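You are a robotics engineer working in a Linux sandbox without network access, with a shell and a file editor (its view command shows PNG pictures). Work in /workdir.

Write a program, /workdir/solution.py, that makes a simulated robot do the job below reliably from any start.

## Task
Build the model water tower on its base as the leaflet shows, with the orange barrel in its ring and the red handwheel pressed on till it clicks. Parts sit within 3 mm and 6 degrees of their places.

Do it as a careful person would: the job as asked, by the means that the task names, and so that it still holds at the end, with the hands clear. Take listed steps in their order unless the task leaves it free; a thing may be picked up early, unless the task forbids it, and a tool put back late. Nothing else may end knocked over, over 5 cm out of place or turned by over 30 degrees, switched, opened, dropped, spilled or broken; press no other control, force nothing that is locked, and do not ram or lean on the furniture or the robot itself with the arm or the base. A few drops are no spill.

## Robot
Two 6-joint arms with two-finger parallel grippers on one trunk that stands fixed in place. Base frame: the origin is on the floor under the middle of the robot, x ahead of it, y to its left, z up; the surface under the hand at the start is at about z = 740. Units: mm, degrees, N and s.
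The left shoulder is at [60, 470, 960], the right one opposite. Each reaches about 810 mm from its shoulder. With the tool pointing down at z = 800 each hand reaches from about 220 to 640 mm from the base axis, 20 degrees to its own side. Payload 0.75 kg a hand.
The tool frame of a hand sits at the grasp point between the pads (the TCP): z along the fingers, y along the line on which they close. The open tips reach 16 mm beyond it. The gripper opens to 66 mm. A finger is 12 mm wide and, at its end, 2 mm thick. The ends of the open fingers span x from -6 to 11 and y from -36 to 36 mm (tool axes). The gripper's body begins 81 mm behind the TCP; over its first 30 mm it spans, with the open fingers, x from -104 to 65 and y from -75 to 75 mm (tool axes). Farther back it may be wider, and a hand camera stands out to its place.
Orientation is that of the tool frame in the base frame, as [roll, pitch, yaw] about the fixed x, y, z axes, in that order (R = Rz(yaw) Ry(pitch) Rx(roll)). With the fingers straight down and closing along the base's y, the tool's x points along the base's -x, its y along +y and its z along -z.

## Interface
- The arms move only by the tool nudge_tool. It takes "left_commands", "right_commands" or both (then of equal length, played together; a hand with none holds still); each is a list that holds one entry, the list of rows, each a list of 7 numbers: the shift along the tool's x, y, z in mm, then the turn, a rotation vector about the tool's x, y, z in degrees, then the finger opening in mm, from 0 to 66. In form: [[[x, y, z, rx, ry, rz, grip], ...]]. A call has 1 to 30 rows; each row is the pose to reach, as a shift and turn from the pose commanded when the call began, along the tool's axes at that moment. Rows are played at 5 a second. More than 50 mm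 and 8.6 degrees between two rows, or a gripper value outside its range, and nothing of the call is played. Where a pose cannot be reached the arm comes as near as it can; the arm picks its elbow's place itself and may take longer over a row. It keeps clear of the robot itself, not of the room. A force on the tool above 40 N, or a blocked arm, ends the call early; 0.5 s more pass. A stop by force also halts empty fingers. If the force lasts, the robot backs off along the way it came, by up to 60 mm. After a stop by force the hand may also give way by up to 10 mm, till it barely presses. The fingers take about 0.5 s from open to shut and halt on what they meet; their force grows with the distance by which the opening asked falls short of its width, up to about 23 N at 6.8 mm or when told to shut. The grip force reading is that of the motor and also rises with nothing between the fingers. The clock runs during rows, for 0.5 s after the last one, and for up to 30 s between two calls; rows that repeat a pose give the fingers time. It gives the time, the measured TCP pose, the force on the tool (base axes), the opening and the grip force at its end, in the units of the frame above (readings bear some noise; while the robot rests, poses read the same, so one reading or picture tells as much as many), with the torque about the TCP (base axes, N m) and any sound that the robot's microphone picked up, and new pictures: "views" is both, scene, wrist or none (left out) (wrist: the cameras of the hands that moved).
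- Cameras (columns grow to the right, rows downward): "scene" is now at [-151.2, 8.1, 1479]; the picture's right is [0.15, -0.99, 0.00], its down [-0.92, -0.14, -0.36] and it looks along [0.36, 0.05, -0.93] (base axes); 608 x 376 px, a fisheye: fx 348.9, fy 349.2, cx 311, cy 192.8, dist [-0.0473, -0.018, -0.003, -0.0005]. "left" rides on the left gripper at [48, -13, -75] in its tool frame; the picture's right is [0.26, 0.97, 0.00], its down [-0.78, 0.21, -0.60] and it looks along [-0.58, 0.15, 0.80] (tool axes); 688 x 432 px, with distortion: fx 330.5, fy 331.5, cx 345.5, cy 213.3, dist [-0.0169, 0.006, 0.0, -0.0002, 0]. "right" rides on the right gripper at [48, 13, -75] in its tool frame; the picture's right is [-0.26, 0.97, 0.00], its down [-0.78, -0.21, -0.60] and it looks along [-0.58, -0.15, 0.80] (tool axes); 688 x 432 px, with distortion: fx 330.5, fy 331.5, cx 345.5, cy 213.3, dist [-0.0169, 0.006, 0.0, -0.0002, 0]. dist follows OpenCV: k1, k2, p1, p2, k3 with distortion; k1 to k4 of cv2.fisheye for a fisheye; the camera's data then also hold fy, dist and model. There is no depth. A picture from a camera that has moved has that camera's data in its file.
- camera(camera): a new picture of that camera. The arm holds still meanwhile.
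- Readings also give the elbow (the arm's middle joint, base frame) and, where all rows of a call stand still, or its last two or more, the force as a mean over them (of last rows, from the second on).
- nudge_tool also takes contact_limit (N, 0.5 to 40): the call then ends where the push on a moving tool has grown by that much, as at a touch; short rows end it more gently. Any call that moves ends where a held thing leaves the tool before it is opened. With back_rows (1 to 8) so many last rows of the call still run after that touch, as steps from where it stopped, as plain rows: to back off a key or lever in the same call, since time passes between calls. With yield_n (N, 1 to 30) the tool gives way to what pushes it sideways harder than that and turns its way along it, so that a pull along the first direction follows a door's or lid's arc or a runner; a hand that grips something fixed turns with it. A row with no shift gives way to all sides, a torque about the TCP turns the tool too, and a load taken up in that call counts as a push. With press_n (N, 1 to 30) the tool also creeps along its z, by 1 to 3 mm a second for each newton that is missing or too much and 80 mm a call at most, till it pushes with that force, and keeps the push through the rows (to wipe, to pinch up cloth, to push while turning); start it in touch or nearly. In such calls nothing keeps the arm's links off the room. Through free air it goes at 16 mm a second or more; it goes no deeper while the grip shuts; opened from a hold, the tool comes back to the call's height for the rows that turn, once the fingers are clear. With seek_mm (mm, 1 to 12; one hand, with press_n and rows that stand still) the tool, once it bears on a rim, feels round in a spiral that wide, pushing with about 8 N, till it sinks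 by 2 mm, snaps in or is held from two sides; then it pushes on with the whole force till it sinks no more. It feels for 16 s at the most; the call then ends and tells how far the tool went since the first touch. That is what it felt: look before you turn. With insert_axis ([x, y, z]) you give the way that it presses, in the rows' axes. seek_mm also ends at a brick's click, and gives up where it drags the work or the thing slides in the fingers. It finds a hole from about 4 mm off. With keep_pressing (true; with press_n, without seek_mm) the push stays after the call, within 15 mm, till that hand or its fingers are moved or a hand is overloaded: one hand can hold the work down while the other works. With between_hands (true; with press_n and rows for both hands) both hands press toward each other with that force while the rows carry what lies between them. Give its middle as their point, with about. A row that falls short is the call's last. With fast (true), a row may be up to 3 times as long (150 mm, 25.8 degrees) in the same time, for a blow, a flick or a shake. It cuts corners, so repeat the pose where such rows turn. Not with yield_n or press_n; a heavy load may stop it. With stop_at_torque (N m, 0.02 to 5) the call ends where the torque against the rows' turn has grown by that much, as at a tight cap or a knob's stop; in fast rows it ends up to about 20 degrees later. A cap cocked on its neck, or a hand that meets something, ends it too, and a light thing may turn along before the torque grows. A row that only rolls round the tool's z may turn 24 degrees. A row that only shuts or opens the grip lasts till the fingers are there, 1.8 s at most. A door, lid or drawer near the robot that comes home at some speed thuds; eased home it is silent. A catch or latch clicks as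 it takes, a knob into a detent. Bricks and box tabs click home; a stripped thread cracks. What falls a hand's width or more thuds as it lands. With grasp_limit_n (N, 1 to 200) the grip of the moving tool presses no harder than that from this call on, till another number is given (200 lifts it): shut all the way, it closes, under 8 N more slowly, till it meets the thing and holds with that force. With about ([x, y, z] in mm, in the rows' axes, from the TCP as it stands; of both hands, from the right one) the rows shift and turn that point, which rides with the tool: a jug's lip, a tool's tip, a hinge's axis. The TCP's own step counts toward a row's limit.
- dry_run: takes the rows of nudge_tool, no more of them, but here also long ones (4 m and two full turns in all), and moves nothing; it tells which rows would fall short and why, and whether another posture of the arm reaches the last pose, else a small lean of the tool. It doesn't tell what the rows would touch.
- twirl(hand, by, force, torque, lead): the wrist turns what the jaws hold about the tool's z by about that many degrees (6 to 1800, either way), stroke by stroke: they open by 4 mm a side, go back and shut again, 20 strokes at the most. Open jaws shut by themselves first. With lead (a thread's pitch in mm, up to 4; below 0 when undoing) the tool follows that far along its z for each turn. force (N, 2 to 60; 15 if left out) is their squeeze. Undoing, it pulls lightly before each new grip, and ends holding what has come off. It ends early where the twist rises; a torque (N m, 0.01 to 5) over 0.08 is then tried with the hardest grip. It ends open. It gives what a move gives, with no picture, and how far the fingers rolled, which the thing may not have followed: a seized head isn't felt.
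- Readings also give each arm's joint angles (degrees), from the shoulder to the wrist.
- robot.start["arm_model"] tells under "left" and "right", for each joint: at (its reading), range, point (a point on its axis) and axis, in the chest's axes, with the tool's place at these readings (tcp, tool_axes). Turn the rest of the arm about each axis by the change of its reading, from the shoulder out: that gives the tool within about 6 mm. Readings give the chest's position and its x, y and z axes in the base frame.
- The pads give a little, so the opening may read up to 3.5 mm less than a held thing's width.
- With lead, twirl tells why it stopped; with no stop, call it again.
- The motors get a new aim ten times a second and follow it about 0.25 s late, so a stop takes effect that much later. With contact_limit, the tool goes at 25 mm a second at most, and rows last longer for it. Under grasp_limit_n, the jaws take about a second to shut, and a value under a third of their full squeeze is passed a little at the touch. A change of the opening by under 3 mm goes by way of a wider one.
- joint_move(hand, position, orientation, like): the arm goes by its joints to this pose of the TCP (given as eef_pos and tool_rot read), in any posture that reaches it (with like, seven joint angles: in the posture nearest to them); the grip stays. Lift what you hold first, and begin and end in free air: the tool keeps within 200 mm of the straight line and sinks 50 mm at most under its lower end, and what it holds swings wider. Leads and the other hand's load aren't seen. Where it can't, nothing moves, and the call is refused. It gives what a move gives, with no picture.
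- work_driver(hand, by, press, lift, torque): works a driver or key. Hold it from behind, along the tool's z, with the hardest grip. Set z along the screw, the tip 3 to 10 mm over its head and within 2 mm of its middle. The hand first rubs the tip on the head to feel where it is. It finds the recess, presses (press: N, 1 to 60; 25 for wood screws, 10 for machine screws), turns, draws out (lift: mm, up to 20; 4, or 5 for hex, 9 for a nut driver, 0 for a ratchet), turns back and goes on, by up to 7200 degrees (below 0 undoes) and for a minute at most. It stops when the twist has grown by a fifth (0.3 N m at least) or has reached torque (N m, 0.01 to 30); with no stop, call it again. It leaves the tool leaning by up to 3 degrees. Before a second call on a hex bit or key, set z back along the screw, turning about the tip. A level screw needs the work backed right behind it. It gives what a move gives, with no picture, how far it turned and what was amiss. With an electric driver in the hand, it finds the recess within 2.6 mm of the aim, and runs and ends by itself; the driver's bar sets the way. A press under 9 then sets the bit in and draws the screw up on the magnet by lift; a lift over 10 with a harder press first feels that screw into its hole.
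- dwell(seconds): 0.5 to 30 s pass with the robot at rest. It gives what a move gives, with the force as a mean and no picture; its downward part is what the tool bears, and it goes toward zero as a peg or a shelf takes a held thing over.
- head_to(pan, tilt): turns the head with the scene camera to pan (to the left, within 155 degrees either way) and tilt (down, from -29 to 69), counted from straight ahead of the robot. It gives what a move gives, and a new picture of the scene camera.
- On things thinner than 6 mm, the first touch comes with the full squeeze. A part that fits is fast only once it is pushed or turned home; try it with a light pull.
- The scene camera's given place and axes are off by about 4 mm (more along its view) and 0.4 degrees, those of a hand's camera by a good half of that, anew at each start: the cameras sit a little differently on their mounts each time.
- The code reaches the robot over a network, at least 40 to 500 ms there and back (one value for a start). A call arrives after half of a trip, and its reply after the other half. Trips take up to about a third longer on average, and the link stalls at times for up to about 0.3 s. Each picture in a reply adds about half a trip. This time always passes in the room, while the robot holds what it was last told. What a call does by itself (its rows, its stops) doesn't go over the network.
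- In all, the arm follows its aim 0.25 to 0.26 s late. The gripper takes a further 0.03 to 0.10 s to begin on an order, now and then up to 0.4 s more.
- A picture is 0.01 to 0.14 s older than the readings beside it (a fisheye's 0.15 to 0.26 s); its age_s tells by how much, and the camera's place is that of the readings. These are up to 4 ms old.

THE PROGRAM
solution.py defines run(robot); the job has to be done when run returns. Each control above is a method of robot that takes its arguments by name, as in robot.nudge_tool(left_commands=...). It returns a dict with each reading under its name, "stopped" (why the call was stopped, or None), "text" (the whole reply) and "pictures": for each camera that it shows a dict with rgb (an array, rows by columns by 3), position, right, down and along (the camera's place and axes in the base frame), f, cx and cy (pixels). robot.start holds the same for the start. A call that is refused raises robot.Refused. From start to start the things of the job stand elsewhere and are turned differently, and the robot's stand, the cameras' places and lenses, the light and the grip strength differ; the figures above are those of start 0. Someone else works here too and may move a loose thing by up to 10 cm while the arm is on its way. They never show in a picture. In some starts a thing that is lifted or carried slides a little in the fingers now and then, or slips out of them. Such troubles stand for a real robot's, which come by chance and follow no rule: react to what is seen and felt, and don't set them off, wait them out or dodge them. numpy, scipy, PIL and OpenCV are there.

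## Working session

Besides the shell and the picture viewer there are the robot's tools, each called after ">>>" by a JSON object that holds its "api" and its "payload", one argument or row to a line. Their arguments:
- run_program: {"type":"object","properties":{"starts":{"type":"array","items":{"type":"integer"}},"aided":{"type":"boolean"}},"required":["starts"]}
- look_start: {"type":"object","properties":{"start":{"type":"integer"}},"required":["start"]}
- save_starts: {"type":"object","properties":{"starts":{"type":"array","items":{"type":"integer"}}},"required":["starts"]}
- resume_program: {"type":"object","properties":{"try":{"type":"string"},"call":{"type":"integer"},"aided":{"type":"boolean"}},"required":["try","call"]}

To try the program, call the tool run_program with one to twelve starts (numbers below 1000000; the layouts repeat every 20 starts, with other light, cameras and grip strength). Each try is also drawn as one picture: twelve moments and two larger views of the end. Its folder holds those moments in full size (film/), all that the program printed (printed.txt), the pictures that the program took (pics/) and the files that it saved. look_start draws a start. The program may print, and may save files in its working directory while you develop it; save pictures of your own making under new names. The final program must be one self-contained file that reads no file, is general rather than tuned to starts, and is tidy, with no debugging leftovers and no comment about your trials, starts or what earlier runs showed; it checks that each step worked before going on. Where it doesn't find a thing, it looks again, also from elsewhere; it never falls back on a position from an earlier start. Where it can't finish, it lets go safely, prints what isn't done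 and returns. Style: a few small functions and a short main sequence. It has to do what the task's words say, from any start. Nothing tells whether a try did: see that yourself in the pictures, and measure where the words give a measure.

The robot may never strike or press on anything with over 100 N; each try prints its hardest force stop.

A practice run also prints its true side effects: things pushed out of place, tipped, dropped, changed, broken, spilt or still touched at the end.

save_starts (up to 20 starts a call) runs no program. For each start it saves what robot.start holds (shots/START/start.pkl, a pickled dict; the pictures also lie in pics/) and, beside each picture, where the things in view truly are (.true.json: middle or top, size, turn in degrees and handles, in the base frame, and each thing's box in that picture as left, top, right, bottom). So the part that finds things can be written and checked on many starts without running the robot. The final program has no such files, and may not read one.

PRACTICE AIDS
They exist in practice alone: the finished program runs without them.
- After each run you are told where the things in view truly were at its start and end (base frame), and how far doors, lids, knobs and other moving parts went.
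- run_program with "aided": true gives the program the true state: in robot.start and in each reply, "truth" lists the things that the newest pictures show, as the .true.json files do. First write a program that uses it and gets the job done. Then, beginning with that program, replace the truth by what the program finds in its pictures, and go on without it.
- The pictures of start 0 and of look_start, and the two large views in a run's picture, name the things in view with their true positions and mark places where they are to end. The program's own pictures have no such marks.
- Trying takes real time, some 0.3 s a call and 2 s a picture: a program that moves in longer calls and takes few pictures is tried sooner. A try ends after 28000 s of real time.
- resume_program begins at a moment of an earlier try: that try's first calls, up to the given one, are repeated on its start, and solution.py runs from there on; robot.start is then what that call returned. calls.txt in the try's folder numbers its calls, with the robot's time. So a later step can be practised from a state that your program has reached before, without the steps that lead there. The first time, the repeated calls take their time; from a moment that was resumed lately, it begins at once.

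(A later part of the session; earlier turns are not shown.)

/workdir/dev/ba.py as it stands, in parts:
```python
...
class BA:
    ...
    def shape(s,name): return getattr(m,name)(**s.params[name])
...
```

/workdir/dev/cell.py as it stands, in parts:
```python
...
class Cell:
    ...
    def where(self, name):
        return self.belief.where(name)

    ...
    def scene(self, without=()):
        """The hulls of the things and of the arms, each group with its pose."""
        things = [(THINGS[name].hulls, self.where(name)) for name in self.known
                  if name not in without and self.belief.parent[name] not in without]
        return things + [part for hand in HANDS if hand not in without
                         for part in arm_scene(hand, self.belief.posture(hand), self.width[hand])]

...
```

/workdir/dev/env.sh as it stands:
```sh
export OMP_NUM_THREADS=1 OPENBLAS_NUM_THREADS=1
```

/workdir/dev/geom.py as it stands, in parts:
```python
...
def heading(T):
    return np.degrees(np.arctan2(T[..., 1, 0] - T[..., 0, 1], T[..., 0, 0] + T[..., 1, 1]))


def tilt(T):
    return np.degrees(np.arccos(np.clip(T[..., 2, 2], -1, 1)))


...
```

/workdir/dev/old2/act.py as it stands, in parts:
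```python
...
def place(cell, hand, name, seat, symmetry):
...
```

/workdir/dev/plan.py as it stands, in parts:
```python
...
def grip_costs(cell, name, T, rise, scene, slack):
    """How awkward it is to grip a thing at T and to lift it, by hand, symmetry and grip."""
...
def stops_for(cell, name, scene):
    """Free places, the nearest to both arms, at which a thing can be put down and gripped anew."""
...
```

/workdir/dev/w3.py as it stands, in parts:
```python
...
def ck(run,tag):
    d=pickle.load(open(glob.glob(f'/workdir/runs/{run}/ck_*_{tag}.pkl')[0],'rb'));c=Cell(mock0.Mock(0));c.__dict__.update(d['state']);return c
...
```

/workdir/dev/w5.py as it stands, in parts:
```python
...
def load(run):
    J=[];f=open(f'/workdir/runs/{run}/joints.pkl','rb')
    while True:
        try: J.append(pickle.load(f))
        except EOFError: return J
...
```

```bash
cd /workdir/dev; cat dbg.py main1.py w3.py w4.py build.py head.txt sub.py rp.py
```

```text
"""Development harness: logs, overlay pictures, checkpoints. install(module) patches the module's classes."""
import os,sys,pickle,time,json,glob,traceback
import numpy as np,cv2
from numpy.linalg import inv,norm
np.set_printoptions(precision=1,suppress=True,linewidth=220)
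cv2.setNumThreads(1)
S=dict(n=0,depth=0,cell=None,calls=0,truth={},M=None,last=None)
LOG=None
def log(*a):
    global LOG
    if LOG is None: LOG=open('log.txt','w')
    c=S.get('reply');print(f"{c['time_s'] if c else 0:6.1f} #{S['calls']}",' '*S['depth'],*a,file=LOG,flush=True)
def short(x):
    if isinstance(x,(str,int)): return str(x)
    if isinstance(x,float): return f'{x:.1f}'
    if isinstance(x,(list,tuple)) and len(x)<5: return '['+' '.join(map(short,x))+']'
    return '' if x is not None else 'None'
def trace(M,name,owner=None):
    f=getattr(owner or M,name,None)
    if f is None: return
    def g(*a,**k):
        log(name,*[short(x) for x in a if short(x)]);S['depth']+=1
        try:
            r=f(*a,**k)
            if short(r) not in('','None'): log('->',short(r))
            return r
        except Exception as e:
            if S['last'] is not e: log('!!',type(e).__name__,e)
            S['last']=e;raise
        finally: S['depth']-=1
    for o in [owner] if owner else mods():
        if hasattr(o,name): setattr(o,name,g)
class Counting:
    def __init__(s,r): s.r=r;s.start=r.start;s.Refused=r.Refused
    def __getattr__(s,k):
        f=getattr(s.r,k)
        def g(**kw):
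            if S['calls']>1200 or time.process_time()>600: raise SystemError('call cap')
            S['calls']+=1;r=f(**kw)
            if 'left_eef_pos' in r: S['reply']=r
            if k=='camera' and not S.get('keys'): S['keys']=1;log('KEYS',list(r))
            if r.get('pictures'): S['pics']=r['pictures']
            if 'truth' in r: S['truth_now']=r['truth']
            if 'sound' in r or any(w in r.get('text','') for w in('click','thud','crack','heard')): log('SOUND',r.get('sound'),[l for l in r['text'].splitlines() if any(w in l for w in('click','thud','crack','heard'))])
            return r
        return g
def mods(): return [sys.modules[m] for m in('cell','find','plan','act') if m in sys.modules]
def install(M,traced=()):
    if S['M']: return
    S['M']=M;C=M.Cell;pic,meas,slide,take=C.view,C.measure,C.slide,C.take
    os.makedirs('ov',exist_ok=True)
    def take2(s,r): S['cell']=s;take(s,r)
    def picture(s,cam,p):
        v=pic(s,cam,p);S['n']=S['calls'];v.tag=f"{S['calls']:03d}_{cam}";v.ov=[]
        pickle.dump(dict(belief=s.belief,known=s.known,width=s.width,white=v.white,pic=dict(p,rgb=cv2.imencode('.png',v.rgb)[1])),open(f'ov/{v.tag}.pkl','wb'));return v
    fitf=M.Cell.measure.__globals__['fit']
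    def fit2(*a,**k): r=fitf(*a,**k);S['fit']=r;return r
    M.Cell.measure.__globals__['fit']=fit2
    def measure(s,v,name,*a,**k):
        prior=s.belief.between(v.eye,name);sd=np.sqrt(np.diag(s.belief.doubt(v.eye,name)[0]));t=time.process_time();r=meas(s,v,name,*a,**k);T,info,m,n=S['fit'][:4]
        d=M.twist(inv(prior)@T)
        log(f"see {getattr(v,'tag','')} {name} {r} m{m:.2f} n{n} d{d} sd{sd} {S.pop('note','')}")
        if hasattr(v,'ov'):
            v.ov.append((name,prior,T,r));pickle.dump(v.ov,open(f'ov/{v.tag}.fit','wb'))
        return r
    def slide2(s,hand,T,*a,**k):
        T0=s.where(hand);slide(s,hand,T,*a,**k);T1=s.where(hand)
        log(f"slide {hand} by {T[:3,3]-T0[:3,3]} miss {T1[:3,3]-T[:3,3]} {M.twist(T1@inv(T))[3:]} F{np.array(S['reply'][hand+'_contact_force'])} w{s.width[hand]}")
    play=C.play;J=open('joints.pkl','wb')
    def play2(s,hand,commands,**k):
        c0,q0=s.command[hand].copy(),s.belief.joints[hand].copy()
        try: play(s,hand,commands,**k)
        finally:
            pickle.dump(dict(n=S['calls'],hand=hand,c0=c0,q0=q0,cs=np.array(commands),q=s.belief.joints[hand],W=np.r_[S['reply'][hand+'_contact_force'],S['reply'].get(hand+'_torque',[0,0,0])],held=s.held(hand),side=s.side[hand].copy(),trim=s.trim[hand].copy(),stack=[f.name for f in traceback.extract_stack() if f.name not in('g',)][-5:]),J);J.flush()
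    C.play=play2;sg=C.set_grip
    def set_grip(s,hand,o):
        if o!=s.grip[hand]: sg(s,hand,o);log('grip',hand,o,'->',s.width[hand])
    C.set_grip=set_grip
    C.take,C.view,C.measure,C.slide=take2,picture,measure,slide2
    sight=M.sightings
    def sightings(cell,v,name,*a,**k):
        t=time.process_time();r=sight(cell,v,name,*a,**k);eye=cell.where(v.eye);D=sys.modules['find'].DEV
        log(f"sight {v.tag} {name}",*[f"{x.score:.2f}{np.round(D.get(x.score,[0])[:3],2).tolist()}@{(eye@x.seen)[:3,3].round().astype(int).tolist()}" for x in r[:3]],f'{time.process_time()-t:.1f}s')
        if r: v.ov.append((name,inv(eye)@r[0].guess,r[0].seen,r[0].score>.17));pickle.dump(v.ov,open(f'ov/{v.tag}.fit','wb'))
        return r
    planf=M.plan_move
    def plan_move(cell,name,seat,*a):
        t=time.process_time();m=planf(cell,name,seat,*a);T=m.seat.where(cell)
        log(f"plan {name} {m.hand} lean {180-M.tilt(m.grip.tool):.0f} w{m.grip.width} from {cell.where(name)[:3,3]} {M.heading(cell.where(name)):.0f} tilt {M.tilt(cell.where(name)):.0f} to {'seat' if m.seat is seat else 'STOP'} {T[:3,3]} {M.heading(T):.0f} {time.process_time()-t:.1f}s");return m
    seated=M.is_seated
    def is_seated(cell,name):
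        put,E=cell.put,[]
        def spy(*a): E.append(M.twist(inv(M.SEATS[name].where(cell))@cell.where(name)));put(*a)
        cell.put=spy
        try: r=seated(cell,name)
        finally: del cell.put
        e=E[-1] if r else M.twist(inv(M.SEATS[name].where(cell))@cell.where(name))
        if norm(e[:3])<30: log('seated',name,r,e)
        return r
    for o in mods():
        for k,f in dict(sightings=sightings,plan_move=plan_move,is_seated=is_seated).items():
            if hasattr(o,k): setattr(o,k,f)
    for n in('travel','relax','restart'): trace(M,n,C)
    for n in traced: trace(M,n)
def save(cell,tag,**extra):
    st={k:v for k,v in cell.__dict__.items() if k not in('robot','reply')}
    pickle.dump(dict(state=st,tag=tag,calls=S['calls'],t=S['reply']['time_s'],pos=S['reply']['left_eef_pos']+S['reply']['right_eef_pos'],**extra),open(f"ck_{S['calls']:03d}_{tag.replace(' ','')}.pkl",'wb'));log('CHECKPOINT',tag,S['calls'])
def load(cell):
    r=S['reply']=cell.robot.start
    if r['time_s']==0: return None
    pos=np.array(list(r['left_eef_pos'])+list(r['right_eef_pos']));best=None
    for f in sorted(glob.glob('/workdir/runs/*/ck_*.pkl'))[::-1]:
        d=pickle.load(open(f,'rb'));e=norm(np.array(d['pos'])-pos)+abs(d['t']-r['time_s'])*.05
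        if best is None or e<best[0]-1e-6: best=(e,f,d)
    e,f,d=best;cell.__dict__.update(d['state']);cell.take(r);S['calls']=d['calls'];log('RESUMED',f,round(e,2));return d
def truth_check(cell,*names):
    from data10 import truth_poses
    M=S['M'];tp=truth_poses(S.get('truth_now',[]))
    for n in names:
        if n in tp: log('truth',n,tp[n][0][:3,3],round(M.heading(tp[n][0])),tp[n][1],'belief',cell.where(n)[:3,3],round(M.heading(cell.where(n))),round(M.tilt(cell.where(n)),1))
import sys
sys.path.insert(0,'/workdir/dev')
import act,dbg
from act import *
def run(robot,only=None,move=True):
    dbg.install(act,['find','confirm','pick','lift','let_go','sink','pass_gate','watch','carry','put_down','press_wheel','insert','transfer','install','position_base','drag_base'])
    cell=Cell(dbg.Counting(robot));ck=dbg.load(cell);done=ck['done'] if ck else []
    try:
        if not ck: act.survey(cell);dbg.save(cell,'survey',done=done)
        if move and 'base' not in done: act.position_base(cell);done.append('base');dbg.save(cell,'base',done=done)
        for name in SEATS if only is None else only:
            if name in done: continue
            act.install(cell,name);done.append(name);name=='wheel' and act.press_wheel(cell);cell.call('dwell',seconds=.5);dbg.save(cell,name,done=done)
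        for h in HANDS: cell.park(h)
    except Trouble as e: print('GAVE UP:',e)
    print('done',len(done),'cpu',round(dbg.time.process_time()))
from rp import *
import t2,json,time
def ck(run,tag):
    d=pickle.load(open(glob.glob(f'/workdir/runs/{run}/ck_*_{tag}.pkl')[0],'rb'));c=Cell(mock0.Mock(0));c.__dict__.update(d['state']);return c
if __name__=='__main__':
    c=ck('020_start5','platform');name='ladder';sc=c.scene([name,*HANDS])
    a=grip_costs(c,name,c.where(name),30,sc,TAKING).min(1);b=grip_costs(c,name,SEATS[name].where(c),SEATS[name].rise,sc,LEAVING).min(1)
    G=THINGS[name].grips
    for h in(0,1):
        print('take',HANDS[h],[(G[i].width,LEANS[i%23],round(a[h,i],1)) for i in range(len(G)) if np.isfinite(a[h,i])])
        print('seat',HANDS[h],[(G[i].width,LEANS[i%23],round(b[h,i],1)) for i in range(len(G)) if np.isfinite(b[h,i])])
    st=stops_for(c,name,sc);print(len(st),[ (s.place[:2,3].round().tolist(),round(heading(s.place))) for s in st][:30])
    cv2.imwrite('v/a.png',cv2.resize(np.clip(c.bare*4,0,255).astype(np.uint8)[::-1,::-1],None,fx=3,fy=3))
import sys,json
from rp import *
import t2
def world(n):
    c=Cell(mock0.Mock(n));P=t2.layout(n);P.setdefault('wheel',pose((450,400,740)));P.setdefault('barrel',pose((450,440,740)));P['leaflet']=pose((770,0,740),(0,0,-89))
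    for k,T in dict(platform=(600,-380),frame=(580,-220),green=(360,-245),cream=(476,-506),roof=(364,-386)).items(): P.setdefault(k,pose((*T,745)))
    if 'rack' not in P: P['rack']=pose((455,240,740));P.update({k:P['rack']@T for k,T in RACK_PLACES.items()})
    for k,T in P.items(): c.put(k,None,T,[1]*6)
    bd=[t for cam in('scene','left','right') for t in json.load(open(f'/workdir/shots/{n}/pics/000_{cam}.true.json'))['things'] if t['name']=='tank board']
    sc=[(THINGS[k].hulls,P[k]) for k in P if k!='base']+[([brick('wood',(-140,140),(-125,125),(-8,8)).hull],pose(b['centre'],(0,0,b['yaw']))) for b in bd[:1]]
    pts=(BENCH+[0,0,5]);bare=np.min([h.gap(apply(inv(T),pts)) for hs,T in sc for h in hs],0)>1
    c.bare=GRID*cv2.distanceTransform(np.pad((bare&(BENCH[:,0]>290)).reshape(len(BENCH_X),-1).astype(np.uint8),1),cv2.DIST_L2,3)[1:-1,1:-1]
    return c
def costs(cell,base):
    tower=[(THINGS['base'].hulls,base)]+[(THINGS[n].hulls,base@s.place) for n,s in SEATS.items()];around=[(THINGS[n].hulls,cell.where(n)) for n in('rack','leaflet')];out=[]
    for i,name in enumerate(SEATS):
        tk=grip_costs(cell,name,cell.where(name),30,cell.scene(['base',*HANDS,*list(SEATS)[:i+1]]),TAKING).min(1)
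        th=grip_costs(cell,name,base@SEATS[name].place,SEATS[name].rise,around+tower[:i+1],LEAVING).min(1)
        d=(tk+th).min();out.append(f'{name[:2]}{d:.1f}' if d<6 else f'{name[:2]}<{d:.0f}|{tk.min():.1f}+{th.min():.1f}>')
    return ' '.join(out)
if __name__=='__main__':
  for n in map(int,sys.argv[1:]):
    c=world(n);B=c.where('base');print(n,B[:2,3].round(),round(heading(B)),costs(c,B),flush=True)
# build.py [dev]: writes ../solution.py (the final program, or the stub that runs the logging driver)
import sys,re
if sys.argv[1:]==['dev']:
    open('../solution.py','w').write("import sys\nsys.path.insert(0, '/workdir/dev')\nimport main1\n\n\ndef run(robot):\n    main1.run(robot)\n");sys.exit()
out=[open('head.txt').read()]
for m in('geom','arm','belief','kit','vis','cell','find','plan','act'):
    L=[l for l in open(m+'.py').read().splitlines() if not re.match(r'from (geom|arm|belief|kit|vis|cell|find|plan) import',l) and not l.endswith('# DEV')]
    out.append('\n'.join(L).strip('\n')+'\n\n\n')
open('../solution.py','w').write(''.join(out).rstrip('\n')+'\n')
"""Builds the model water tower in the order of its leaflet.

Edge models of the parts are fitted to the pictures. A Kalman filter keeps the parts' poses together with
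the errors of the arms' readings. One hand carries a part while the other watches it meet its socket.
"""
def sub(f,*pairs):
    f='/workdir/dev/'+f;s=open(f).read()
    for a,b in pairs:
        assert a in s,(f,a)
        s=s.replace(a,b)
    open(f,'w').write(s)
# replay helpers: c,v=at(run,n)
import sys,pickle,glob
from act import *
import mock0,find
np.set_printoptions(precision=2,suppress=True,linewidth=220)
def at(run,n):
    f=glob.glob(f'/workdir/runs/{run}/ov/{n:03d}_*.pkl')[0];P=pickle.load(open(f,'rb'));cam=f.split('_')[-1][:-4]
    c=Cell(mock0.Mock(0));c.belief,c.known,c.width=P['belief'],[k for k in P['known'] if k!='board'],P['width']
    if 'white' in P: c.whites[cam]=P['white']
    return c,c.view(cam,dict(P['pic'],rgb=cv2.imdecode(P['pic']['rgb'],1)))
```

```bash
cd /workdir/dev; cat arm.py; . ./env.sh; python st.py 023 | cut -c1-220 | head -60
```

```text
from geom import *


# ---------------------------------------------------------------- the arms

HANDS = ('left', 'right')
OTHER = {'left': 'right', 'right': 'left'}
SHOULDER = {'left': (60, 470, 960), 'right': (60, -470, 960)}
UPPER_ARM, FOREARM, WRIST = (59.55, 0, 300), 300, 199.7
LINKS = [(2, (0, 0, 0)), (1, UPPER_ARM), (1, (0, 0, FOREARM)), (2, (0, 0, 0)), (1, (0, 0, 0)), (2, (0, 0, WRIST))]
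LOWEST = np.array([-100, -85, 22, -130, 12, -168])
HIGHEST = np.array([100, 64, 150, 130, 119, 168])
MOUNT = {'left': pose((47.8, -12.65, -74.5), (-31.15, -23.97, 72.4)),
         'right': pose((47.8, 12.65, -74.5), (-25.7, -33.35, 100.76))}
OPEN = 66


def joint_frames(hand, q):
    """The frames of the six joints, and the tool's."""
    T, frames = pose(SHOULDER[hand]), []
    for j, (axis, link) in enumerate(LINKS):
        frames.append(T @ turn(axis, q[..., j]))
        T = frames[-1] @ pose(link)
    return frames + [T]


def forward(hand, q):
    return joint_frames(hand, q)[-1]


def inverse(hand, T):
    """Joint angles for tool poses; NaN where they are out of reach."""
    x, y, z = np.moveaxis(T[..., :3, 3] - WRIST * T[..., :3, 2] - SHOULDER[hand], -1, 0)
    upper, crank = norm(UPPER_ARM), np.arctan2(UPPER_ARM[0], UPPER_ARM[2])
    with np.errstate(invalid='ignore'):
        bend = np.arccos((x * x + y * y + z * z - upper ** 2 - FOREARM ** 2) / (2 * upper * FOREARM))
    waist = np.arctan2(y, x)
    lift = np.arctan2(np.hypot(x, y), z) - np.arctan2(FOREARM * np.sin(bend), upper + FOREARM * np.cos(bend))
    M = turn(1, -np.degrees(lift + bend)) @ turn(2, -np.degrees(waist)) @ T
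    return np.degrees(np.stack([waist, lift - crank, bend + crank, np.arctan2(M[..., 1, 2], M[..., 0, 2]),
                                np.arccos(np.clip(M[..., 2, 2], -1, 1)), np.arctan2(M[..., 2, 1], -M[..., 2, 0])], -1))


def pointing(yaw, lean):
    """Tool orientations that point down and, by the lean, toward the yaw."""
    return every(turn(2, yaw), turn(1, 180 - np.asarray(lean)))


def strain(q):
    """How awkward postures are; infinite beyond the joints' ranges."""
    margin = np.nan_to_num(np.minimum(q - LOWEST, HIGHEST - q), nan=-1)
    cost = np.maximum(0, 1 - margin / [20, 12, 30, 60, 20, 30]) ** 2 @ [1, 1, 2.5, 1, 1, 1]
    return np.where(margin.min(-1) < 0, np.inf, cost)


def gravity_load(hand, q):
    """The torque of the arm's weight on each joint, in N m."""
    frames = joint_frames(hand, q)
    shoulder, elbow, wrist = (frames[j][..., :3, 3] for j in (1, 2, 3))
    masses = [(1, (shoulder + elbow) / 2, 1.0), (2, (elbow + wrist) / 2, 1.1), (5, wrist + 90 * frames[5][..., :3, 2], 1.0)]
    return np.stack([sum(np.cross(frames[j][..., :3, axis], at - frames[j][..., :3, 3])[..., 2] * -0.0098 * mass
                         for link, at, mass in masses if link >= j) for j, (axis, _) in enumerate(LINKS)], -1)


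def friction_band(hand, q):
    """The middle and the half width of the band in which each joint comes to rest off its command."""
    load = gravity_load(hand, q)
    return load * [0, 0.155, 0.07, 0.5, 0.3, 0], abs(load) * [0, 0.06, 0, 0, 0, 0] + [0.12, 0.45, 0.28, 0.07, 0.14, 0.07]


# ---------------------------------------------------------------- the hand

FINGER_TIP = [(8.2, 35.4, 16), (-1.7, 35.4, 16), (-1.7, 32.9, 16), (8.2, 32.8, 16)]
FINGER_KNEE = [(20, 59, -42), (-21.6, 57, -42), (-21.6, 38.4, -42), (18.9, 40, -42)]
FINGER_ROOT = [(31, 62, -50), (-25, 62, -50), (-25, 39, -50), (31, 40, -50)]
FINGER_FOOT = [(25, 62, -85), (-28, 62, -85), (-28, 40, -85), (25, 40, -85)]
HAND_BODY = [((-22, 22), (-75, 75), (-111, -81)), ((-25, 25), (-30, 30), (-220, -111)),
             ((22, 65), (-22, 22), (-100, -64)), ((-104, -25), (-25, 25), (-155, -105))]


def finger_rings(opening, *sections):
    rings = np.add(sections, [0, (opening - OPEN) / 2, 0])
    return rings, (rings * [1, -1, 1])[:, ::-1]


def finger_shape():
    shape = Shape([Solid('dark', rings) for rings in finger_rings(OPEN, FINGER_KNEE, FINGER_TIP)], 1.0)
    shape.weight *= shape.points[:, 2] > -40
    return shape


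@lru_cache(None)
def finger_hulls(opening):
    return [Hull(rings.reshape(-1, 3)) for sections in ((FINGER_KNEE, FINGER_TIP), (FINGER_FOOT, FINGER_ROOT, FINGER_KNEE))
            for rings in finger_rings(opening, *sections)]


BODY_HULLS = [brick('dark', *sides).hull for sides in HAND_BODY]


@lru_cache(None)
def hand_balls(opening):
    """Balls (x, y, z, radius) that fill the hand, with more room to spare the farther they are from the tips."""
    sections = np.array([FINGER_FOOT, FINGER_ROOT, FINGER_KNEE, FINGER_TIP])
    balls = []
    for z in (14.7, 11.5, 7.5, 2.5, -4, -12, -22, -35, -52, -72):
        ring = np.array([[np.interp(z, sections[:, 0, 2], sections[:, k, i]) for i in (0, 1)] for k in range(4)])
        (x0, y0), (x1, y1) = ring.min(0), ring.max(0)
        r = (y1 - y0) / 2
        balls += [(x, side * (y0 + r + (opening - OPEN) / 2), z, r + 0.05 * (16 - z)) for side in (1, -1)
                  for x in np.linspace(x0 + r, x1 - r, int(np.ceil((x1 - x0) / (2 * r))))]
    for sides in HAND_BODY:
        r = np.ptp(sides, axis=1).min() / 2
        axes = [np.linspace(low + r, high - r, int(np.ceil((high - low) / (2 * r)))) for low, high in sides]
        balls += [(*at, r + 7) for at in product(*axes)]
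    return np.array(balls)


def arm_balls(hand, q, carried):
    """The balls that the tool carries and those of the forearm, in the base frame, for many postures."""
    frames = joint_frames(hand, q)
    forearm = np.c_[np.zeros((5, 2)), np.linspace(0, -240, 5)]
    return (np.concatenate([apply(frames[-1], carried[:, :3]), apply(frames[3], forearm)], -2),
            np.r_[carried[:, 3], [42] * 5])
023_start44 leg1:79s st1 | leg2:78s st2 | leg3:67s st1 | leg4:78s st1 | fram:83s | plat:64s | ladd:89s | pipe:101s | gree:66s | crea:61s | roof:57s | whee:520s mv10 st4 !9 F31
023_start45 leg1:88s st7 F14 | leg2:74s st2 | leg3:62s st3 | leg4:86s st5 | fram:64s | plat:58s | ladd:88s | pipe:105s st5 | gree:72s st1 | crea:62s | roof:67s st2 | whee:69s | barr:85s st4
023_start47 leg1:58s | leg2:74s st2 | leg3:80s st4 | leg4:70s st3 | fram:56s | plat:48s | ladd:91s st1 | pipe:141s st20 !3 | gree:49s | crea:49s | roof:49s | whee:88s mv2 | barr:48s
023_start48 leg1:64s st3 | leg2:51s st2 | leg3:54s | leg4:65s st6 F13 | fram:62s | plat:62s | ladd:77s | pipe:165s mv2 st5 | gree:62s | crea:54s | roof:52s | whee:52s | barr:55s
023_start49 leg1:59s | leg2:84s st6 F15 | leg3:61s st2 | leg4:316s mv3 st39 !2 F13 | fram:58s | plat:79s st4 | ladd:95s st4 | pipe:92s st5 | gree:43s | crea:47s | roof:46s | whee:54s | barr:68s
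023_start50 leg1:70s st2 | leg2:70s st2 | leg3:81s st7 F13 | leg4:78s st3 | fram:72s | plat:53s | ladd:93s st1 | pipe:89s st2 | gree:70s | crea:58s | roof:58s | whee:98s mv2 st1 | barr:58s
023_start51 leg1:108s st12 | leg2:57s st1 | leg3:50s st1 | leg4:72s st5 | fram:55s | plat:248s mv0 !11
023_start53 leg1:103s st15 F16 | leg2:51s | leg3:61s st3 F17 | leg4:63s st1 | fram:51s | plat:51s | ladd:113s mv2 !1 | pipe:391s mv5 st9 | gree:60s st1 | crea:51s | roof:53s | whee:66s st4 F13 | barr:64s
```

```bash
cd /workdir/dev; . ./env.sh; cat > w11.py <<'E'
from w3 import *
c=ck('023_start51','frame');name='platform';sc=c.scene([name,*HANDS])
for k in c.known: print(k,c.where(k)[:3,3].round(),round(heading(c.where(k))),round(tilt(c.where(k))))
a=grip_costs(c,name,c.where(name),30,sc,TAKING).min(1);b=grip_costs(c,name,SEATS[name].where(c),SEATS[name].rise,sc,LEAVING).min(1)
G=THINGS[name].grips
for h in(0,1):
    print('take',HANDS[h],np.isfinite(a[h]).sum(),a[h].min())
    print('seat',HANDS[h],np.isfinite(b[h]).sum(),b[h].min())
st=stops_for(c,name,sc);print(len(st),[ (s.place[:2,3].round().tolist(),round(heading(s.place))) for s in st][:30])
im=cv2.cvtColor(cv2.resize(np.clip(c.bare*4,0,255).astype(np.uint8)[::-1,::-1],None,fx=3,fy=3),cv2.COLOR_GRAY2BGR)
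im[cv2.resize((c.bare==0).astype(np.uint8)[::-1,::-1],None,fx=3,fy=3,interpolation=0)>0]=(0,0,160)
f=sorted(glob.glob('/workdir/runs/023_start51/ov/*_scene.pkl'))[-1];P=pickle.load(open(f,'rb'));s=cv2.imdecode(P['pic']['rgb'],1)[...,::-1]
s=cv2.resize(s,(im.shape[1],int(s.shape[0]*im.shape[1]/s.shape[1])))
cv2.imwrite('v/a.png',np.vstack([im,s]))
E
python w11.py
```

```text
base [521. -18. 742.] -149 0
rack [496. 219. 742.] -2 0
leaflet [ 791. -109.  741.] -91 1
leg 1 [533.  32. 757.] -148 1
leg 2 [571. -30. 757.] -150 1
leg 3 [471.  -6. 757.] -149 1
leg 4 [509. -67. 757.] -151 1
frame [520. -17. 810.] -149 0
platform [ 641. -393.  755.] -20 11
ladder [494. 179. 750.] -92 0
pipe [498. 279. 750.] -2 0
green [ 374. -213.  751.] 0 0
cream [ 475. -490.  745.] 0 1
roof [ 431. -338.  751.] 0 1
wheel [358.  -1. 742.] -165 1
barrel [625. 309. 753.] -9 89
take left 0 inf
seat left 32 0.7080271248674335
take right 63 0.24826374034870674
seat right 54 0.47990080018218245
164 [([372.0, 399.0], -60), ([367.0, 430.0], 0), ([361.0, 424.0], 90), ([367.0, 418.0], 180), ([370.0, 419.0], -150), ([372.0, 421.0], -120), ([373.0, 424.0], -90), ([372.0, 427.0], -60), ([370.0, 429.0], -30), ([395.0, 430.0], 0), ([392.0, 429.0], 30), ([390.0, 427.0], 60), ([389.0, 424.0], 90), ([390.0, 421.0], 120), ([392.0, 419.0], 150), ([395.0, 418.0], 180), ([398.0, 419.0], -150), ([400.0, 421.0], -120), ([401.0, 424.0], -90), ([400.0, 427.0], -60), ([398.0, 429.0], -30), ([423.0, 430.0], 0), ([420.0, 429.0], 30), ([418.0, 427.0], 60), ([417.0, 424.0], 90), ([418.0, 421.0], 120), ([420.0, 419.0], 150), ([423.0, 418.0], 180), ([426.0, 419.0], -150), ([428.0, 421.0], -120)]
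```

View /workdir/dev/v/a.png

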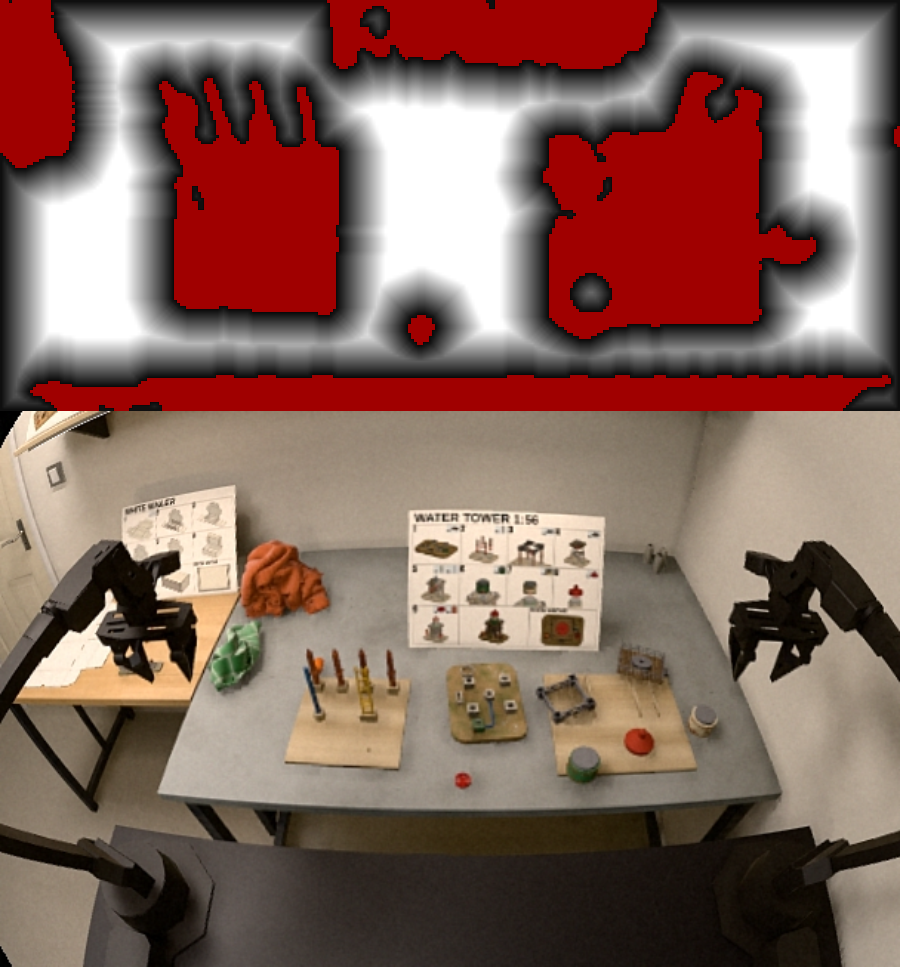

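```bash
cd /workdir/runs; grep -E "plan |!!|seated" 023_start53/log.txt | grep -E "pipe|ladder|!!" | cut -c1-170; echo; grep -E "plan leg 4|!!" 023_start49/log.txt | cut -c1-170; echo;  grep -E "plan pipe|!!" 023_start47/log.txt | cut -c1-170;  grep -E "plan pipe" 023_start48/log.txt | cut -c1-170
```

```text
 648.9 #375    plan ladder left lean 10 w22 from [410.  196.3 746.6] -90 tilt 0 to seat [386.4  30.6 753.3] -179 0.1s
 655.6 #377     !! Lost the ladder is not where it should be
 685.3 #387    plan ladder left lean 10 w22 from [409.6 196.7 746.4] -91 tilt 5 to seat [386.3  30.6 753.5] -179 0.1s
 760.4 #440   seated ladder True [-0.2 -0.2 -0.   0.5 -0.  -0.1]
 761.8 #441    plan pipe left lean 30 w10 from [410.1 297.5 746.9] -0 tilt 0 to seat [387.9 -28.2 753.6] -179 0.3s
 844.4 #499   seated pipe False [-9.6 -0.6 -2.2  0.1 -0.2  0. ]
 844.4 #499    plan pipe right lean 20 w10 from [396.9 -26.9 751. ] -179 tilt 0 to seat [387.4 -27.6 753.2] -179 0.3s
 920.1 #550   seated pipe False [-2.9  0.1 -0.6 -0.1 -2.1  0. ]
 920.1 #550    plan pipe right lean 20 w10 from [391.3 -27.4 752.6] -179 tilt 2 to seat [388.4 -27.3 753.1] -179 0.3s
 991.4 #599   seated pipe False [-3.1  0.2 -0.5 -0.1 -2.2  0. ]
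 991.4 #599    plan pipe right lean 20 w10 from [390.9 -27.3 752.5] -179 tilt 2 to seat [387.9 -27.2 752.9] -179 0.3s
1064.4 #649   seated pipe False [-2.8  0.1 -0.4 -0.1 -2.   0. ]
1064.4 #649    plan pipe right lean 20 w10 from [390.3 -26.9 752.3] -179 tilt 2 to seat [387.6 -26.8 752.7] -179 0.4s
1151.3 #709   seated pipe True [ 0.1 -0.1 -0.1  0.1  0.1  0. ]

 396.8 #134    !! Trouble the base is not seen in the hand
 615.2 #273    plan leg 4 left lean 40 w10 from [556.5 327.9 748.1] -8 tilt 0 to seat [516.5 -25.7 755.7] -90 0.1s
 709.9 #350      !! Trouble the leg 4 does not go in
 748.1 #368    plan leg 4 left lean 40 w10 from [559.6 327.1 748.4] -7 tilt 0 to seat [516.  -25.7 755.5] -90 0.1s
 835.9 #441      !! Trouble the leg 4 does not go in
 876.5 #462    plan leg 4 left lean 50 w10 from [559.7 326.9 748.3] -5 tilt 0 to seat [516.3 -26.  755.3] -90 0.1s

 271.3 #96    !! Trouble the base is not seen in the hand
 761.3 #412    plan pipe left lean 40 w10 from [506.2 299.8 748.7] 1 tilt 0 to seat [521.6  12.9 755.9] -102 0.2s
 866.4 #509      !! Trouble the pipe does not go in
 870.4 #510       !! Trouble there is no clear way for the left arm
 875.3 #513    !! Trouble the pipe does not go in
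 725.8 #414    plan pipe left lean 30 w10 from [517.5 301.6 748. ] -1 tilt 0 to seat [440.   10.2 754.4] 34 0.2s
 802.3 #472    plan pipe right lean 30 w10 from [445.1  14.4 753.8] 34 tilt 3 to seat [439.7  11.6 754.4] 34 0.2s
```

```bash
cd /workdir/runs; awk '$1>=820 && $1<=925' 023_start53/log.txt | grep -vE "travel|relax|restart" | cut -c1-200 | head -90
```

```text
 820.3 #481      slide left by [ 0.2 -0.9 -1.7] miss [-0.1  0.4  1.6] [ 0.2 -0.  -0. ] F[-0.4  0.8  2.1] w8.6
 820.3 #483      see 482_right base True m0.52 n450 d[-0.2  0.1 -0.1  0.  -0.  -0.1] sd[0.2 0.3 0.2 0.1 0.1 0.1] 
 820.3 #483      see 483_left base None m0.00 n0 d[ 0.  0.  0.  0.  0. -0.] sd[0.4 0.5 0.3 0.1 0.1 0.2] 
 820.3 #483      see 482_right pipe True m0.65 n81 d[-1.2 -2.4 -0.8 -1.1  0.4 -1.5] sd[2.6 3.7 0.8 1.6 1.1 1.8] 
 820.3 #483      see 483_left pipe True m0.59 n55 d[ 0.7  2.5  0.6  1.1 -0.4 -0.5] sd[0.5 1.3 0.5 0.6 0.2 1.7] 
 821.6 #484      slide left by [-0.1 -0.5 -4. ] miss [ 0.4 -0.9  1.6] [-0.3  0.   0. ] F[ 0.9 -0.7  1.2] w8.6
 822.4 #485      slide left by [-0.4  0.9 -1.6] miss [0.1 0.1 0.1] [ 0.  -0.2  0.1] F[1.  1.2 0.7] w8.6
 823.2 #486      slide left by [-0.1 -0.1 -0.1] miss [0.1 0.3 0. ] [0.  0.2 0. ] F[-3.5  5.  -0.4] w8.6
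 823.2 #486      sink left pipe 8.1
 824.6 #487       slide left by [ -0.1  -0.3 -11.5] miss [ 1.4 -1.4  5.8] [-0.8 -0.4  0. ] F[ 0.1 -1.5  8.3] w8.6
 826.4 #488       slide left by [-1.4  1.4 -8.8] miss [ 0.8 -0.2 -0.5] [-0.2 -0.   0.2] F[-0.3 -0.1  1.3] w8.6
 826.4 #488      sink left pipe 2
 827.4 #489       slide left by [-0.8  0.2 -2.6] miss [ 0.8 -0.1  1.4] [-0.2 -0.   0.2] F[ 1.1 -0.4  2.6] w8.6
 828.3 #490     slide left by [-0.8  0.1 -4.4] miss [0.9 0.  3.2] [-0.3 -0.1  0.3] F[ 1.  -0.6  4. ] w8.6
 828.3 #490     let_go left
 830.7 #492      grip left 19 -> 18.6
 832.7 #493      slide left by [-13.9  21.5  43. ] miss [ 0.3 -0.9 -0.6] [-0.4 -0.2  0. ] F[ 4.  -5.1 -1.3] w18.6
 832.7 #494     see 494_right base True m0.51 n450 d[ 0.4 -0.3  0.1  0.   0.  -0.1] sd[1.4 1.4 0.3 0.1 0.1 1. ] 
 839.8 #496   grip left 66 -> 65.6
 839.8 #497   see 497_left base True m0.51 n450 d[-0.9  0.6  0.7  0.1  0.1  0. ] sd[0.9 1.  0.5 0.2 0.1 0.5] 
 839.8 #497   see 497_left pipe True m0.61 n83 d[-4.5 -0.5 -0.8  0.3 -2.9 -0. ] sd[2.  2.  3.  1.5 1.5 0.2] 
 844.4 #499   see 499_right base True m0.60 n366 d[ 0.4  0.  -0.1 -0.   0.1  0.2] sd[0.9 0.9 0.4 0.1 0.1 0.5] 
 844.4 #499   see 499_right pipe True m0.40 n91 d[-5.1 -0.5 -1.9 -0.2  2.7  0. ] sd[1.6 0.3 0.4 0.2 0.9 0.2] 
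 844.4 #499   seated pipe False [-9.6 -0.6 -2.2  0.1 -0.2  0. ]
 844.4 #499   transfer pipe 0.0
 844.4 #499    plan pipe right lean 20 w10 from [396.9 -26.9 751. ] -179 tilt 0 to seat [387.4 -27.6 753.2] -179 0.3s
 844.4 #499    pick right pipe [ 10 0] 138.9
 848.8 #501     see 501_right pipe True m0.63 n48 d[ 2.3 -8.1  1.7  0.   1.4  0. ] sd[2.7 2.7 2.  1.8 1.8 0.2] 
 850.5 #502     grip right 26 -> 25.6
 851.6 #503     slide right by [-10.1   4.  -15.7] miss [ 0.   0.8 -0.9] [-0.3  0.1 -0.1] F[5.  5.  0.2] w25.6
 851.6 #504     see 504_right pipe True m0.58 n48 d[-0.6 -0.6 -0.1 -0.3  0.1  0. ] sd[1.8 1.3 0.7 0.5 0.7 0.2] 
 853.3 #505     slide right by [  0.3   5.4 -15.1] miss [-0.9  0.7  0.3] [ 0.2 -0.2 -0.1] F[2.  1.  1.7] w25.6
 853.3 #506     see 506_right pipe True m0.70 n49 d[-0.5 -0.6 -0.1 -0.1  0.1  0. ] sd[1.5 0.9 0.5 0.4 0.6 0.2] 
 854.4 #507     slide right by [  0.8   5.1 -14.4] miss [-0.7 -1.5 -1. ] [-0.   0.4 -0.2] F[-3.8 -4.1  0.4] w25.6
 855.2 #508     slide right by [0.7 1.5 1. ] miss [-0.8 -0.6 -0.6] [-0.1  0.   0.1] F[-4.6 -5.   1.7] w25.6
 856.5 #509     grip right 0 -> 8.5
 856.5 #509     lift right pipe 138.9
 856.5 #510      see 510_right rack None m0.00 n0 d[-0. -0.  0.  0. -0.  0.] sd[0.8 0.7 0.7 0.1 0.1 0.2] 
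 857.7 #511      slide right by [0.6 3.8 0.1] miss [ 0.  -0.7  0. ] [ 0.2 -0.   0.2] F[-5.  -5.6  0.5] w8.5
 863.9 #512      slide right by [ -0.    0.7 138.9] miss [-0.2 -0.2 -1.3] [ 0.  -0.1 -0. ] F[-5.3 -5.9 -3. ] w8.5
 863.9 #513      see 513_right pipe True m0.79 n118 d[ 1.2  1.  -0.3  0.4 -0.6  0.1] sd[5.1 3.7 1.  1.6 2.2 1.2] 
 863.9 #513    insert right pipe
 863.9 #513     carry right pipe
 873.3 #515     watch right pipe 118.9
 876.6 #516     pass_gate right pipe [118.9 platform] 23.1
 876.6 #518      see 517_left platform True m0.42 n450 d[-0.4 -0.1  0.6  0.1  0.1  0.2] sd[1.  0.9 0.5 0.2 0.2 0.5] 
 876.6 #518      see 518_right platform True m0.54 n254 d[-0.6  0.3 -0.3 -0.  -0.  -0.3] sd[0.7 0.7 0.4 0.2 0.2 0.2] 
 876.6 #518      see 517_left pipe True m0.85 n68 d[ 3.5  2.4  0.   0.8 -0.7  0.2] sd[3.7 2.6 0.9 1.2 1.6 1.5] 
 876.6 #518      see 518_right pipe True m0.70 n113 d[-0.3 -1.3  0.4 -0.5 -0.2  1. ] sd[0.3 1.  0.6 0.5 0.2 1.4] 
 878.3 #519      slide right by [  3.6   0.6 -14.8] miss [0.1 0.2 1.3] [-0.   0.   0.1] F[0.8 1.8 2.5] w8.5
 878.3 #521      see 520_left platform True m0.41 n450 d[-0.1 -0.  -0.  -0.   0.   0. ] sd[0.2 0.3 0.2 0.1 0.1 0.1] 
 878.3 #521      see 521_right platform True m0.55 n275 d[-0.2 -0.1  0.1 -0.1  0.  -0. ] sd[0.3 0.3 0.3 0.1 0.1 0.1] 
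 878.3 #521      see 520_left pipe True m0.83 n83 d[-0.4  0.3 -0.5  0.   0.4  0.2] sd[3.6 2.6 0.8 1.1 1.6 1.6] 
 878.3 #521      see 521_right pipe True m0.70 n115 d[-0.2 -0.4  0.3 -0.1 -0.2  0.7] sd[0.3 0.9 0.6 0.4 0.2 1.6] 
 879.6 #522      slide right by [ 0.  -0.3 -3.6] miss [-0.  -0.3 -0.3] [-0.1 -0.2  0.1] F[0.6 1.9 1.8] w8.5
 880.4 #523      slide right by [0.  0.3 0.3] miss [-0.2 -0.  -0.7] [-0.1 -0.1 -0. ] F[0.4 0.6 0.9] w8.5
 880.4 #523      sink right pipe 112.9
 881.9 #524       slide right by [  0.2   0.  -10.8] miss [-0.3  0.  -1.4] [-0.   0.3  0.1] F[1.8 2.  1.4] w8.5
 881.9 #524      sink right pipe 23.1
 883.7 #525       slide right by [  0.3  -0.  -16. ] miss [ 0.1 -0.3  0.2] [ 0.4  0.2 -0. ] F[0.7 1.5 1.6] w8.5
 885.5 #526       slide right by [ -0.1   0.3 -16. ] miss [-0.1  0.2  1. ] [0.4 0.1 0.1] F[1.3 1.5 2. ] w8.5
 887.1 #527       slide right by [  0.1  -0.2 -16. ] miss [0.1 0.1 1.7] [0.4 0.2 0. ] F[0.9 1.1 2.1] w8.4
 888.7 #528       slide right by [ -0.1  -0.1 -16. ] miss [ 1.1 -0.4  1.1] [ 0.2  0.1 -0.3] F[0.7 1.  2. ] w8.4
 890.3 #529       slide right by [ -1.1   0.4 -16. ] miss [ 1.  -0.2  0.8] [ 0.2  0.1 -0.2] F[0.9 2.6 1.9] w8.4
 891.9 #530       slide right by [ -1.    0.2 -13.1] miss [ 0.7 -0.   1.6] [ 0.2  0.1 -0. ] F[0.6 1.7 2.3] w8.4
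 891.9 #530     watch right pipe 14.1
 896.7 #531     pass_gate right pipe [14.1 base] 2
 896.7 #533      see 532_left base True m0.55 n450 d[-0.6  0.1  0.1 -0.   0.2 -0.1] sd[0.5 0.6 0.5 0.1 0.1 0.2] 
 896.7 #533      see 533_right base None m0.00 n0 d[-0.  0.  0. -0.  0.  0.] sd[0.5 0.5 0.4 0.1 0.1 0.1] 
 896.7 #533      see 532_left pipe True m0.73 n83 d[-0.9  4.2 -0.5  1.5  0.6 -2.1] sd[3.7 2.6 0.8 1.1 1.6 1.7] 
 896.7 #533      see 533_right pipe True m0.59 n46 d[ 1.  -3.8  0.8 -1.5 -0.5 -0. ] sd[0.6 1.3 0.5 0.6 0.2 1.6] 
 898.0 #534      slide right by [-0.2  0.4 -1.3] miss [ 0.4 -0.2 -0.7] [ 0.2  0.4 -0.1] F[ 3.2  5.3 -0.3] w8.4
 898.0 #536      see 535_left base True m0.53 n450 d[-0.1  0.  -0.   0.   0.   0. ] sd[0.2 0.3 0.2 0.1 0.1 0.1] 
 898.0 #536      see 536_right base None m0.00 n0 d[-0.  0.  0.  0. -0. -0.] sd[0.4 0.5 0.3 0.1 0.1 0.1] 
 898.0 #536      see 535_left pipe True m0.73 n85 d[-0.8  3.1 -0.8  1.2  0.3 -2.3] sd[3.6 2.6 0.8 1.1 1.6 1.8] 
 898.0 #536      see 536_right pipe True m0.64 n44 d[ 0.7 -2.7  0.6 -1.  -0.4 -0.6] sd[0.5 1.2 0.5 0.6 0.2 1.7] 
 899.4 #537      slide right by [-0.5  0.5 -1.8] miss [-0.2  0.8  0.5] [-0.3 -0.  -0.2] F[ 3.   7.3 -0.2] w8.4
 899.4 #537      sink right pipe 8.1
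 900.9 #538       slide right by [  0.2  -0.8 -12. ] miss [0.9 2.  6.5] [ 0.7 -0.6  0.2] F[ 1.6  0.9 10.2] w8.6
 902.7 #539       slide right by [-0.9 -2.  -9.5] miss [2.2 0.9 8.4] [ 1.2 -0.9  0.1] F[-1.5 -2.7  6.6] w8.6
 904.5 #540       slide right by [ -2.2  -0.9 -11.4] miss [ 0.8 -0.3 -0.3] [ 0.2 -0.3  0.1] F[-1.7 -1.1  5.2] w8.6
 904.5 #540      sink right pipe 2
 905.5 #541     slide right by [-0.8  0.3 -2.8] miss [ 0.8 -0.2  2.8] [ 0.2 -0.2  0.1] F[-0.5 -0.7  6.6] w8.6
 905.5 #541     let_go right
 907.6 #543      grip right 19 -> 18.6
 909.6 #544      slide right by [-15.4 -10.4  46.4] miss [ 0.1 -0.  -0.8] [ 0.3 -0.2  0.1] F[ 3.6  3.7 -1.2] w18.6
 909.6 #545     see 545_left base True m0.53 n450 d[-0.5  0.3 -0.1 -0.   0.  -0. ] sd[1.4 1.4 0.3 0.1 0.1 1. ] 
 915.6 #547   grip right 66 -> 66.0
 915.6 #548   see 548_right base True m0.60 n401 d[ 0.5  0.8  0.2  0.  -0.  -0.1] sd[0.9 1.  0.4 0.1 0.1 0.5] 
 915.6 #548   see 548_right pipe True m0.62 n84 d[-3.   0.1 -0.6 -0.1 -2.1  0. ] sd[2.  2.  3.  1.5 1.5 0.2] 
```

```bash
cd /workdir/dev; . ./env.sh; cat ov.py | head -40; awk '$1>=915 && $1<=921' ../runs/023_start53/log.txt | grep see | cut -c1-150; python ov.py 023_start53 2 680 497_leftf 499_rightf 548_rightf 550_leftf 2>&1 | tail -3
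```

```text
# usage: ov.py rundir cols size tag... : overlays (yellow: fit, magenta: rejected fit, with 'p' suffix also the prior in cyan; 'f' suffix full frame)
import sys,pickle,glob,os
sys.path.insert(0,'/workdir/dev')
from tools import loadpic,sheet
from cell import *
run=f'/workdir/runs/{sys.argv[1]}';cols,size=int(sys.argv[2]),int(sys.argv[3]);ims=[]
for tag in sys.argv[4:]:
    opt=tag.lstrip('0123456789');n=int(tag[:len(tag)-len(opt)]);f=glob.glob(f'{run}/ov/{n:03d}_*.pkl')[0];cam=f.split('_')[-1][:-4]
    P=pickle.load(open(f,'rb'));v=View(dict(P['pic'],rgb=cv2.imdecode(P['pic']['rgb'],1)))
    items=pickle.load(open(f[:-3]+'fit','rb')) if os.path.exists(f[:-3]+'fit') else [];pts=[]
    for name,prior,T,r in items:
        s=THINGS[name].shape
        for TT,col in [(T,(255,255,0) if r else (255,0,255))]+[(prior,(0,255,255))]*('p' in opt):
            i=visible(v,s,TT,(),900)
            if len(i) and 'n' not in opt: pts.append((v.project(apply(TT,s.points[i])),col))
            elif len(i): pts.append((v.project(apply(TT,s.points[i])),None))
    A=np.vstack([p for p,_ in (pts[-1:] if 'l' in opt else pts)]) if pts and 'f' not in opt else np.array([[0,0],v.size-1.])
    box=np.r_[np.maximum(A.min(0)-20,0),np.minimum(A.max(0)+20,v.size)].astype(int);z=size/max(box[2:]-box[:2])
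    im=cv2.resize(v.rgb[box[1]:box[3],box[0]:box[2],::-1],None,fx=z,fy=z,interpolation=cv2.INTER_CUBIC)
    im=np.clip(255*(im/255.)**.75,0,255).astype(np.uint8)
    for p,col in pts:
        for x,y in ((p-box[:2]+.5)*z-.5).round().astype(int):
            if col and 0<=x<im.shape[1] and 0<=y<im.shape[0]: im[y:y+1+(z>1.5),x:x+1+(z>1.5)]=col
    if cam!='scene': im=im[::-1,::-1].copy()
    cv2.putText(im,f'{n} {cam}',(4,16),0,.55,(0,255,255),2);ims.append(im)
sheet(ims,cols)
 915.6 #548   see 548_right base True m0.60 n401 d[ 0.5  0.8  0.2  0.  -0.  -0.1] sd[0.9 1.  0.4 0.1 0.1 0.5] 
 915.6 #548   see 548_right pipe True m0.62 n84 d[-3.   0.1 -0.6 -0.1 -2.1  0. ] sd[2.  2.  3.  1.5 1.5 0.2] 
 920.1 #550   see 550_left base True m0.60 n301 d[-0.5 -0.6  0.2  0.  -0.   0.1] sd[0.9 0.9 0.4 0.1 0.1 0.5] 
 920.1 #550   see 550_left pipe False m0.05 n47 d[-1.5  0.1 -0.   0.   0.1  0. ] sd[1.6 0.4 0.3 0.2 0.9 0.2] 
```

```bash
cd /workdir/dev; . ./env.sh; python ov.py 023_start53 2 560 497lp 499lp 548lp 550lp 2>&1 | tail -3
```

```text
(no output)
```

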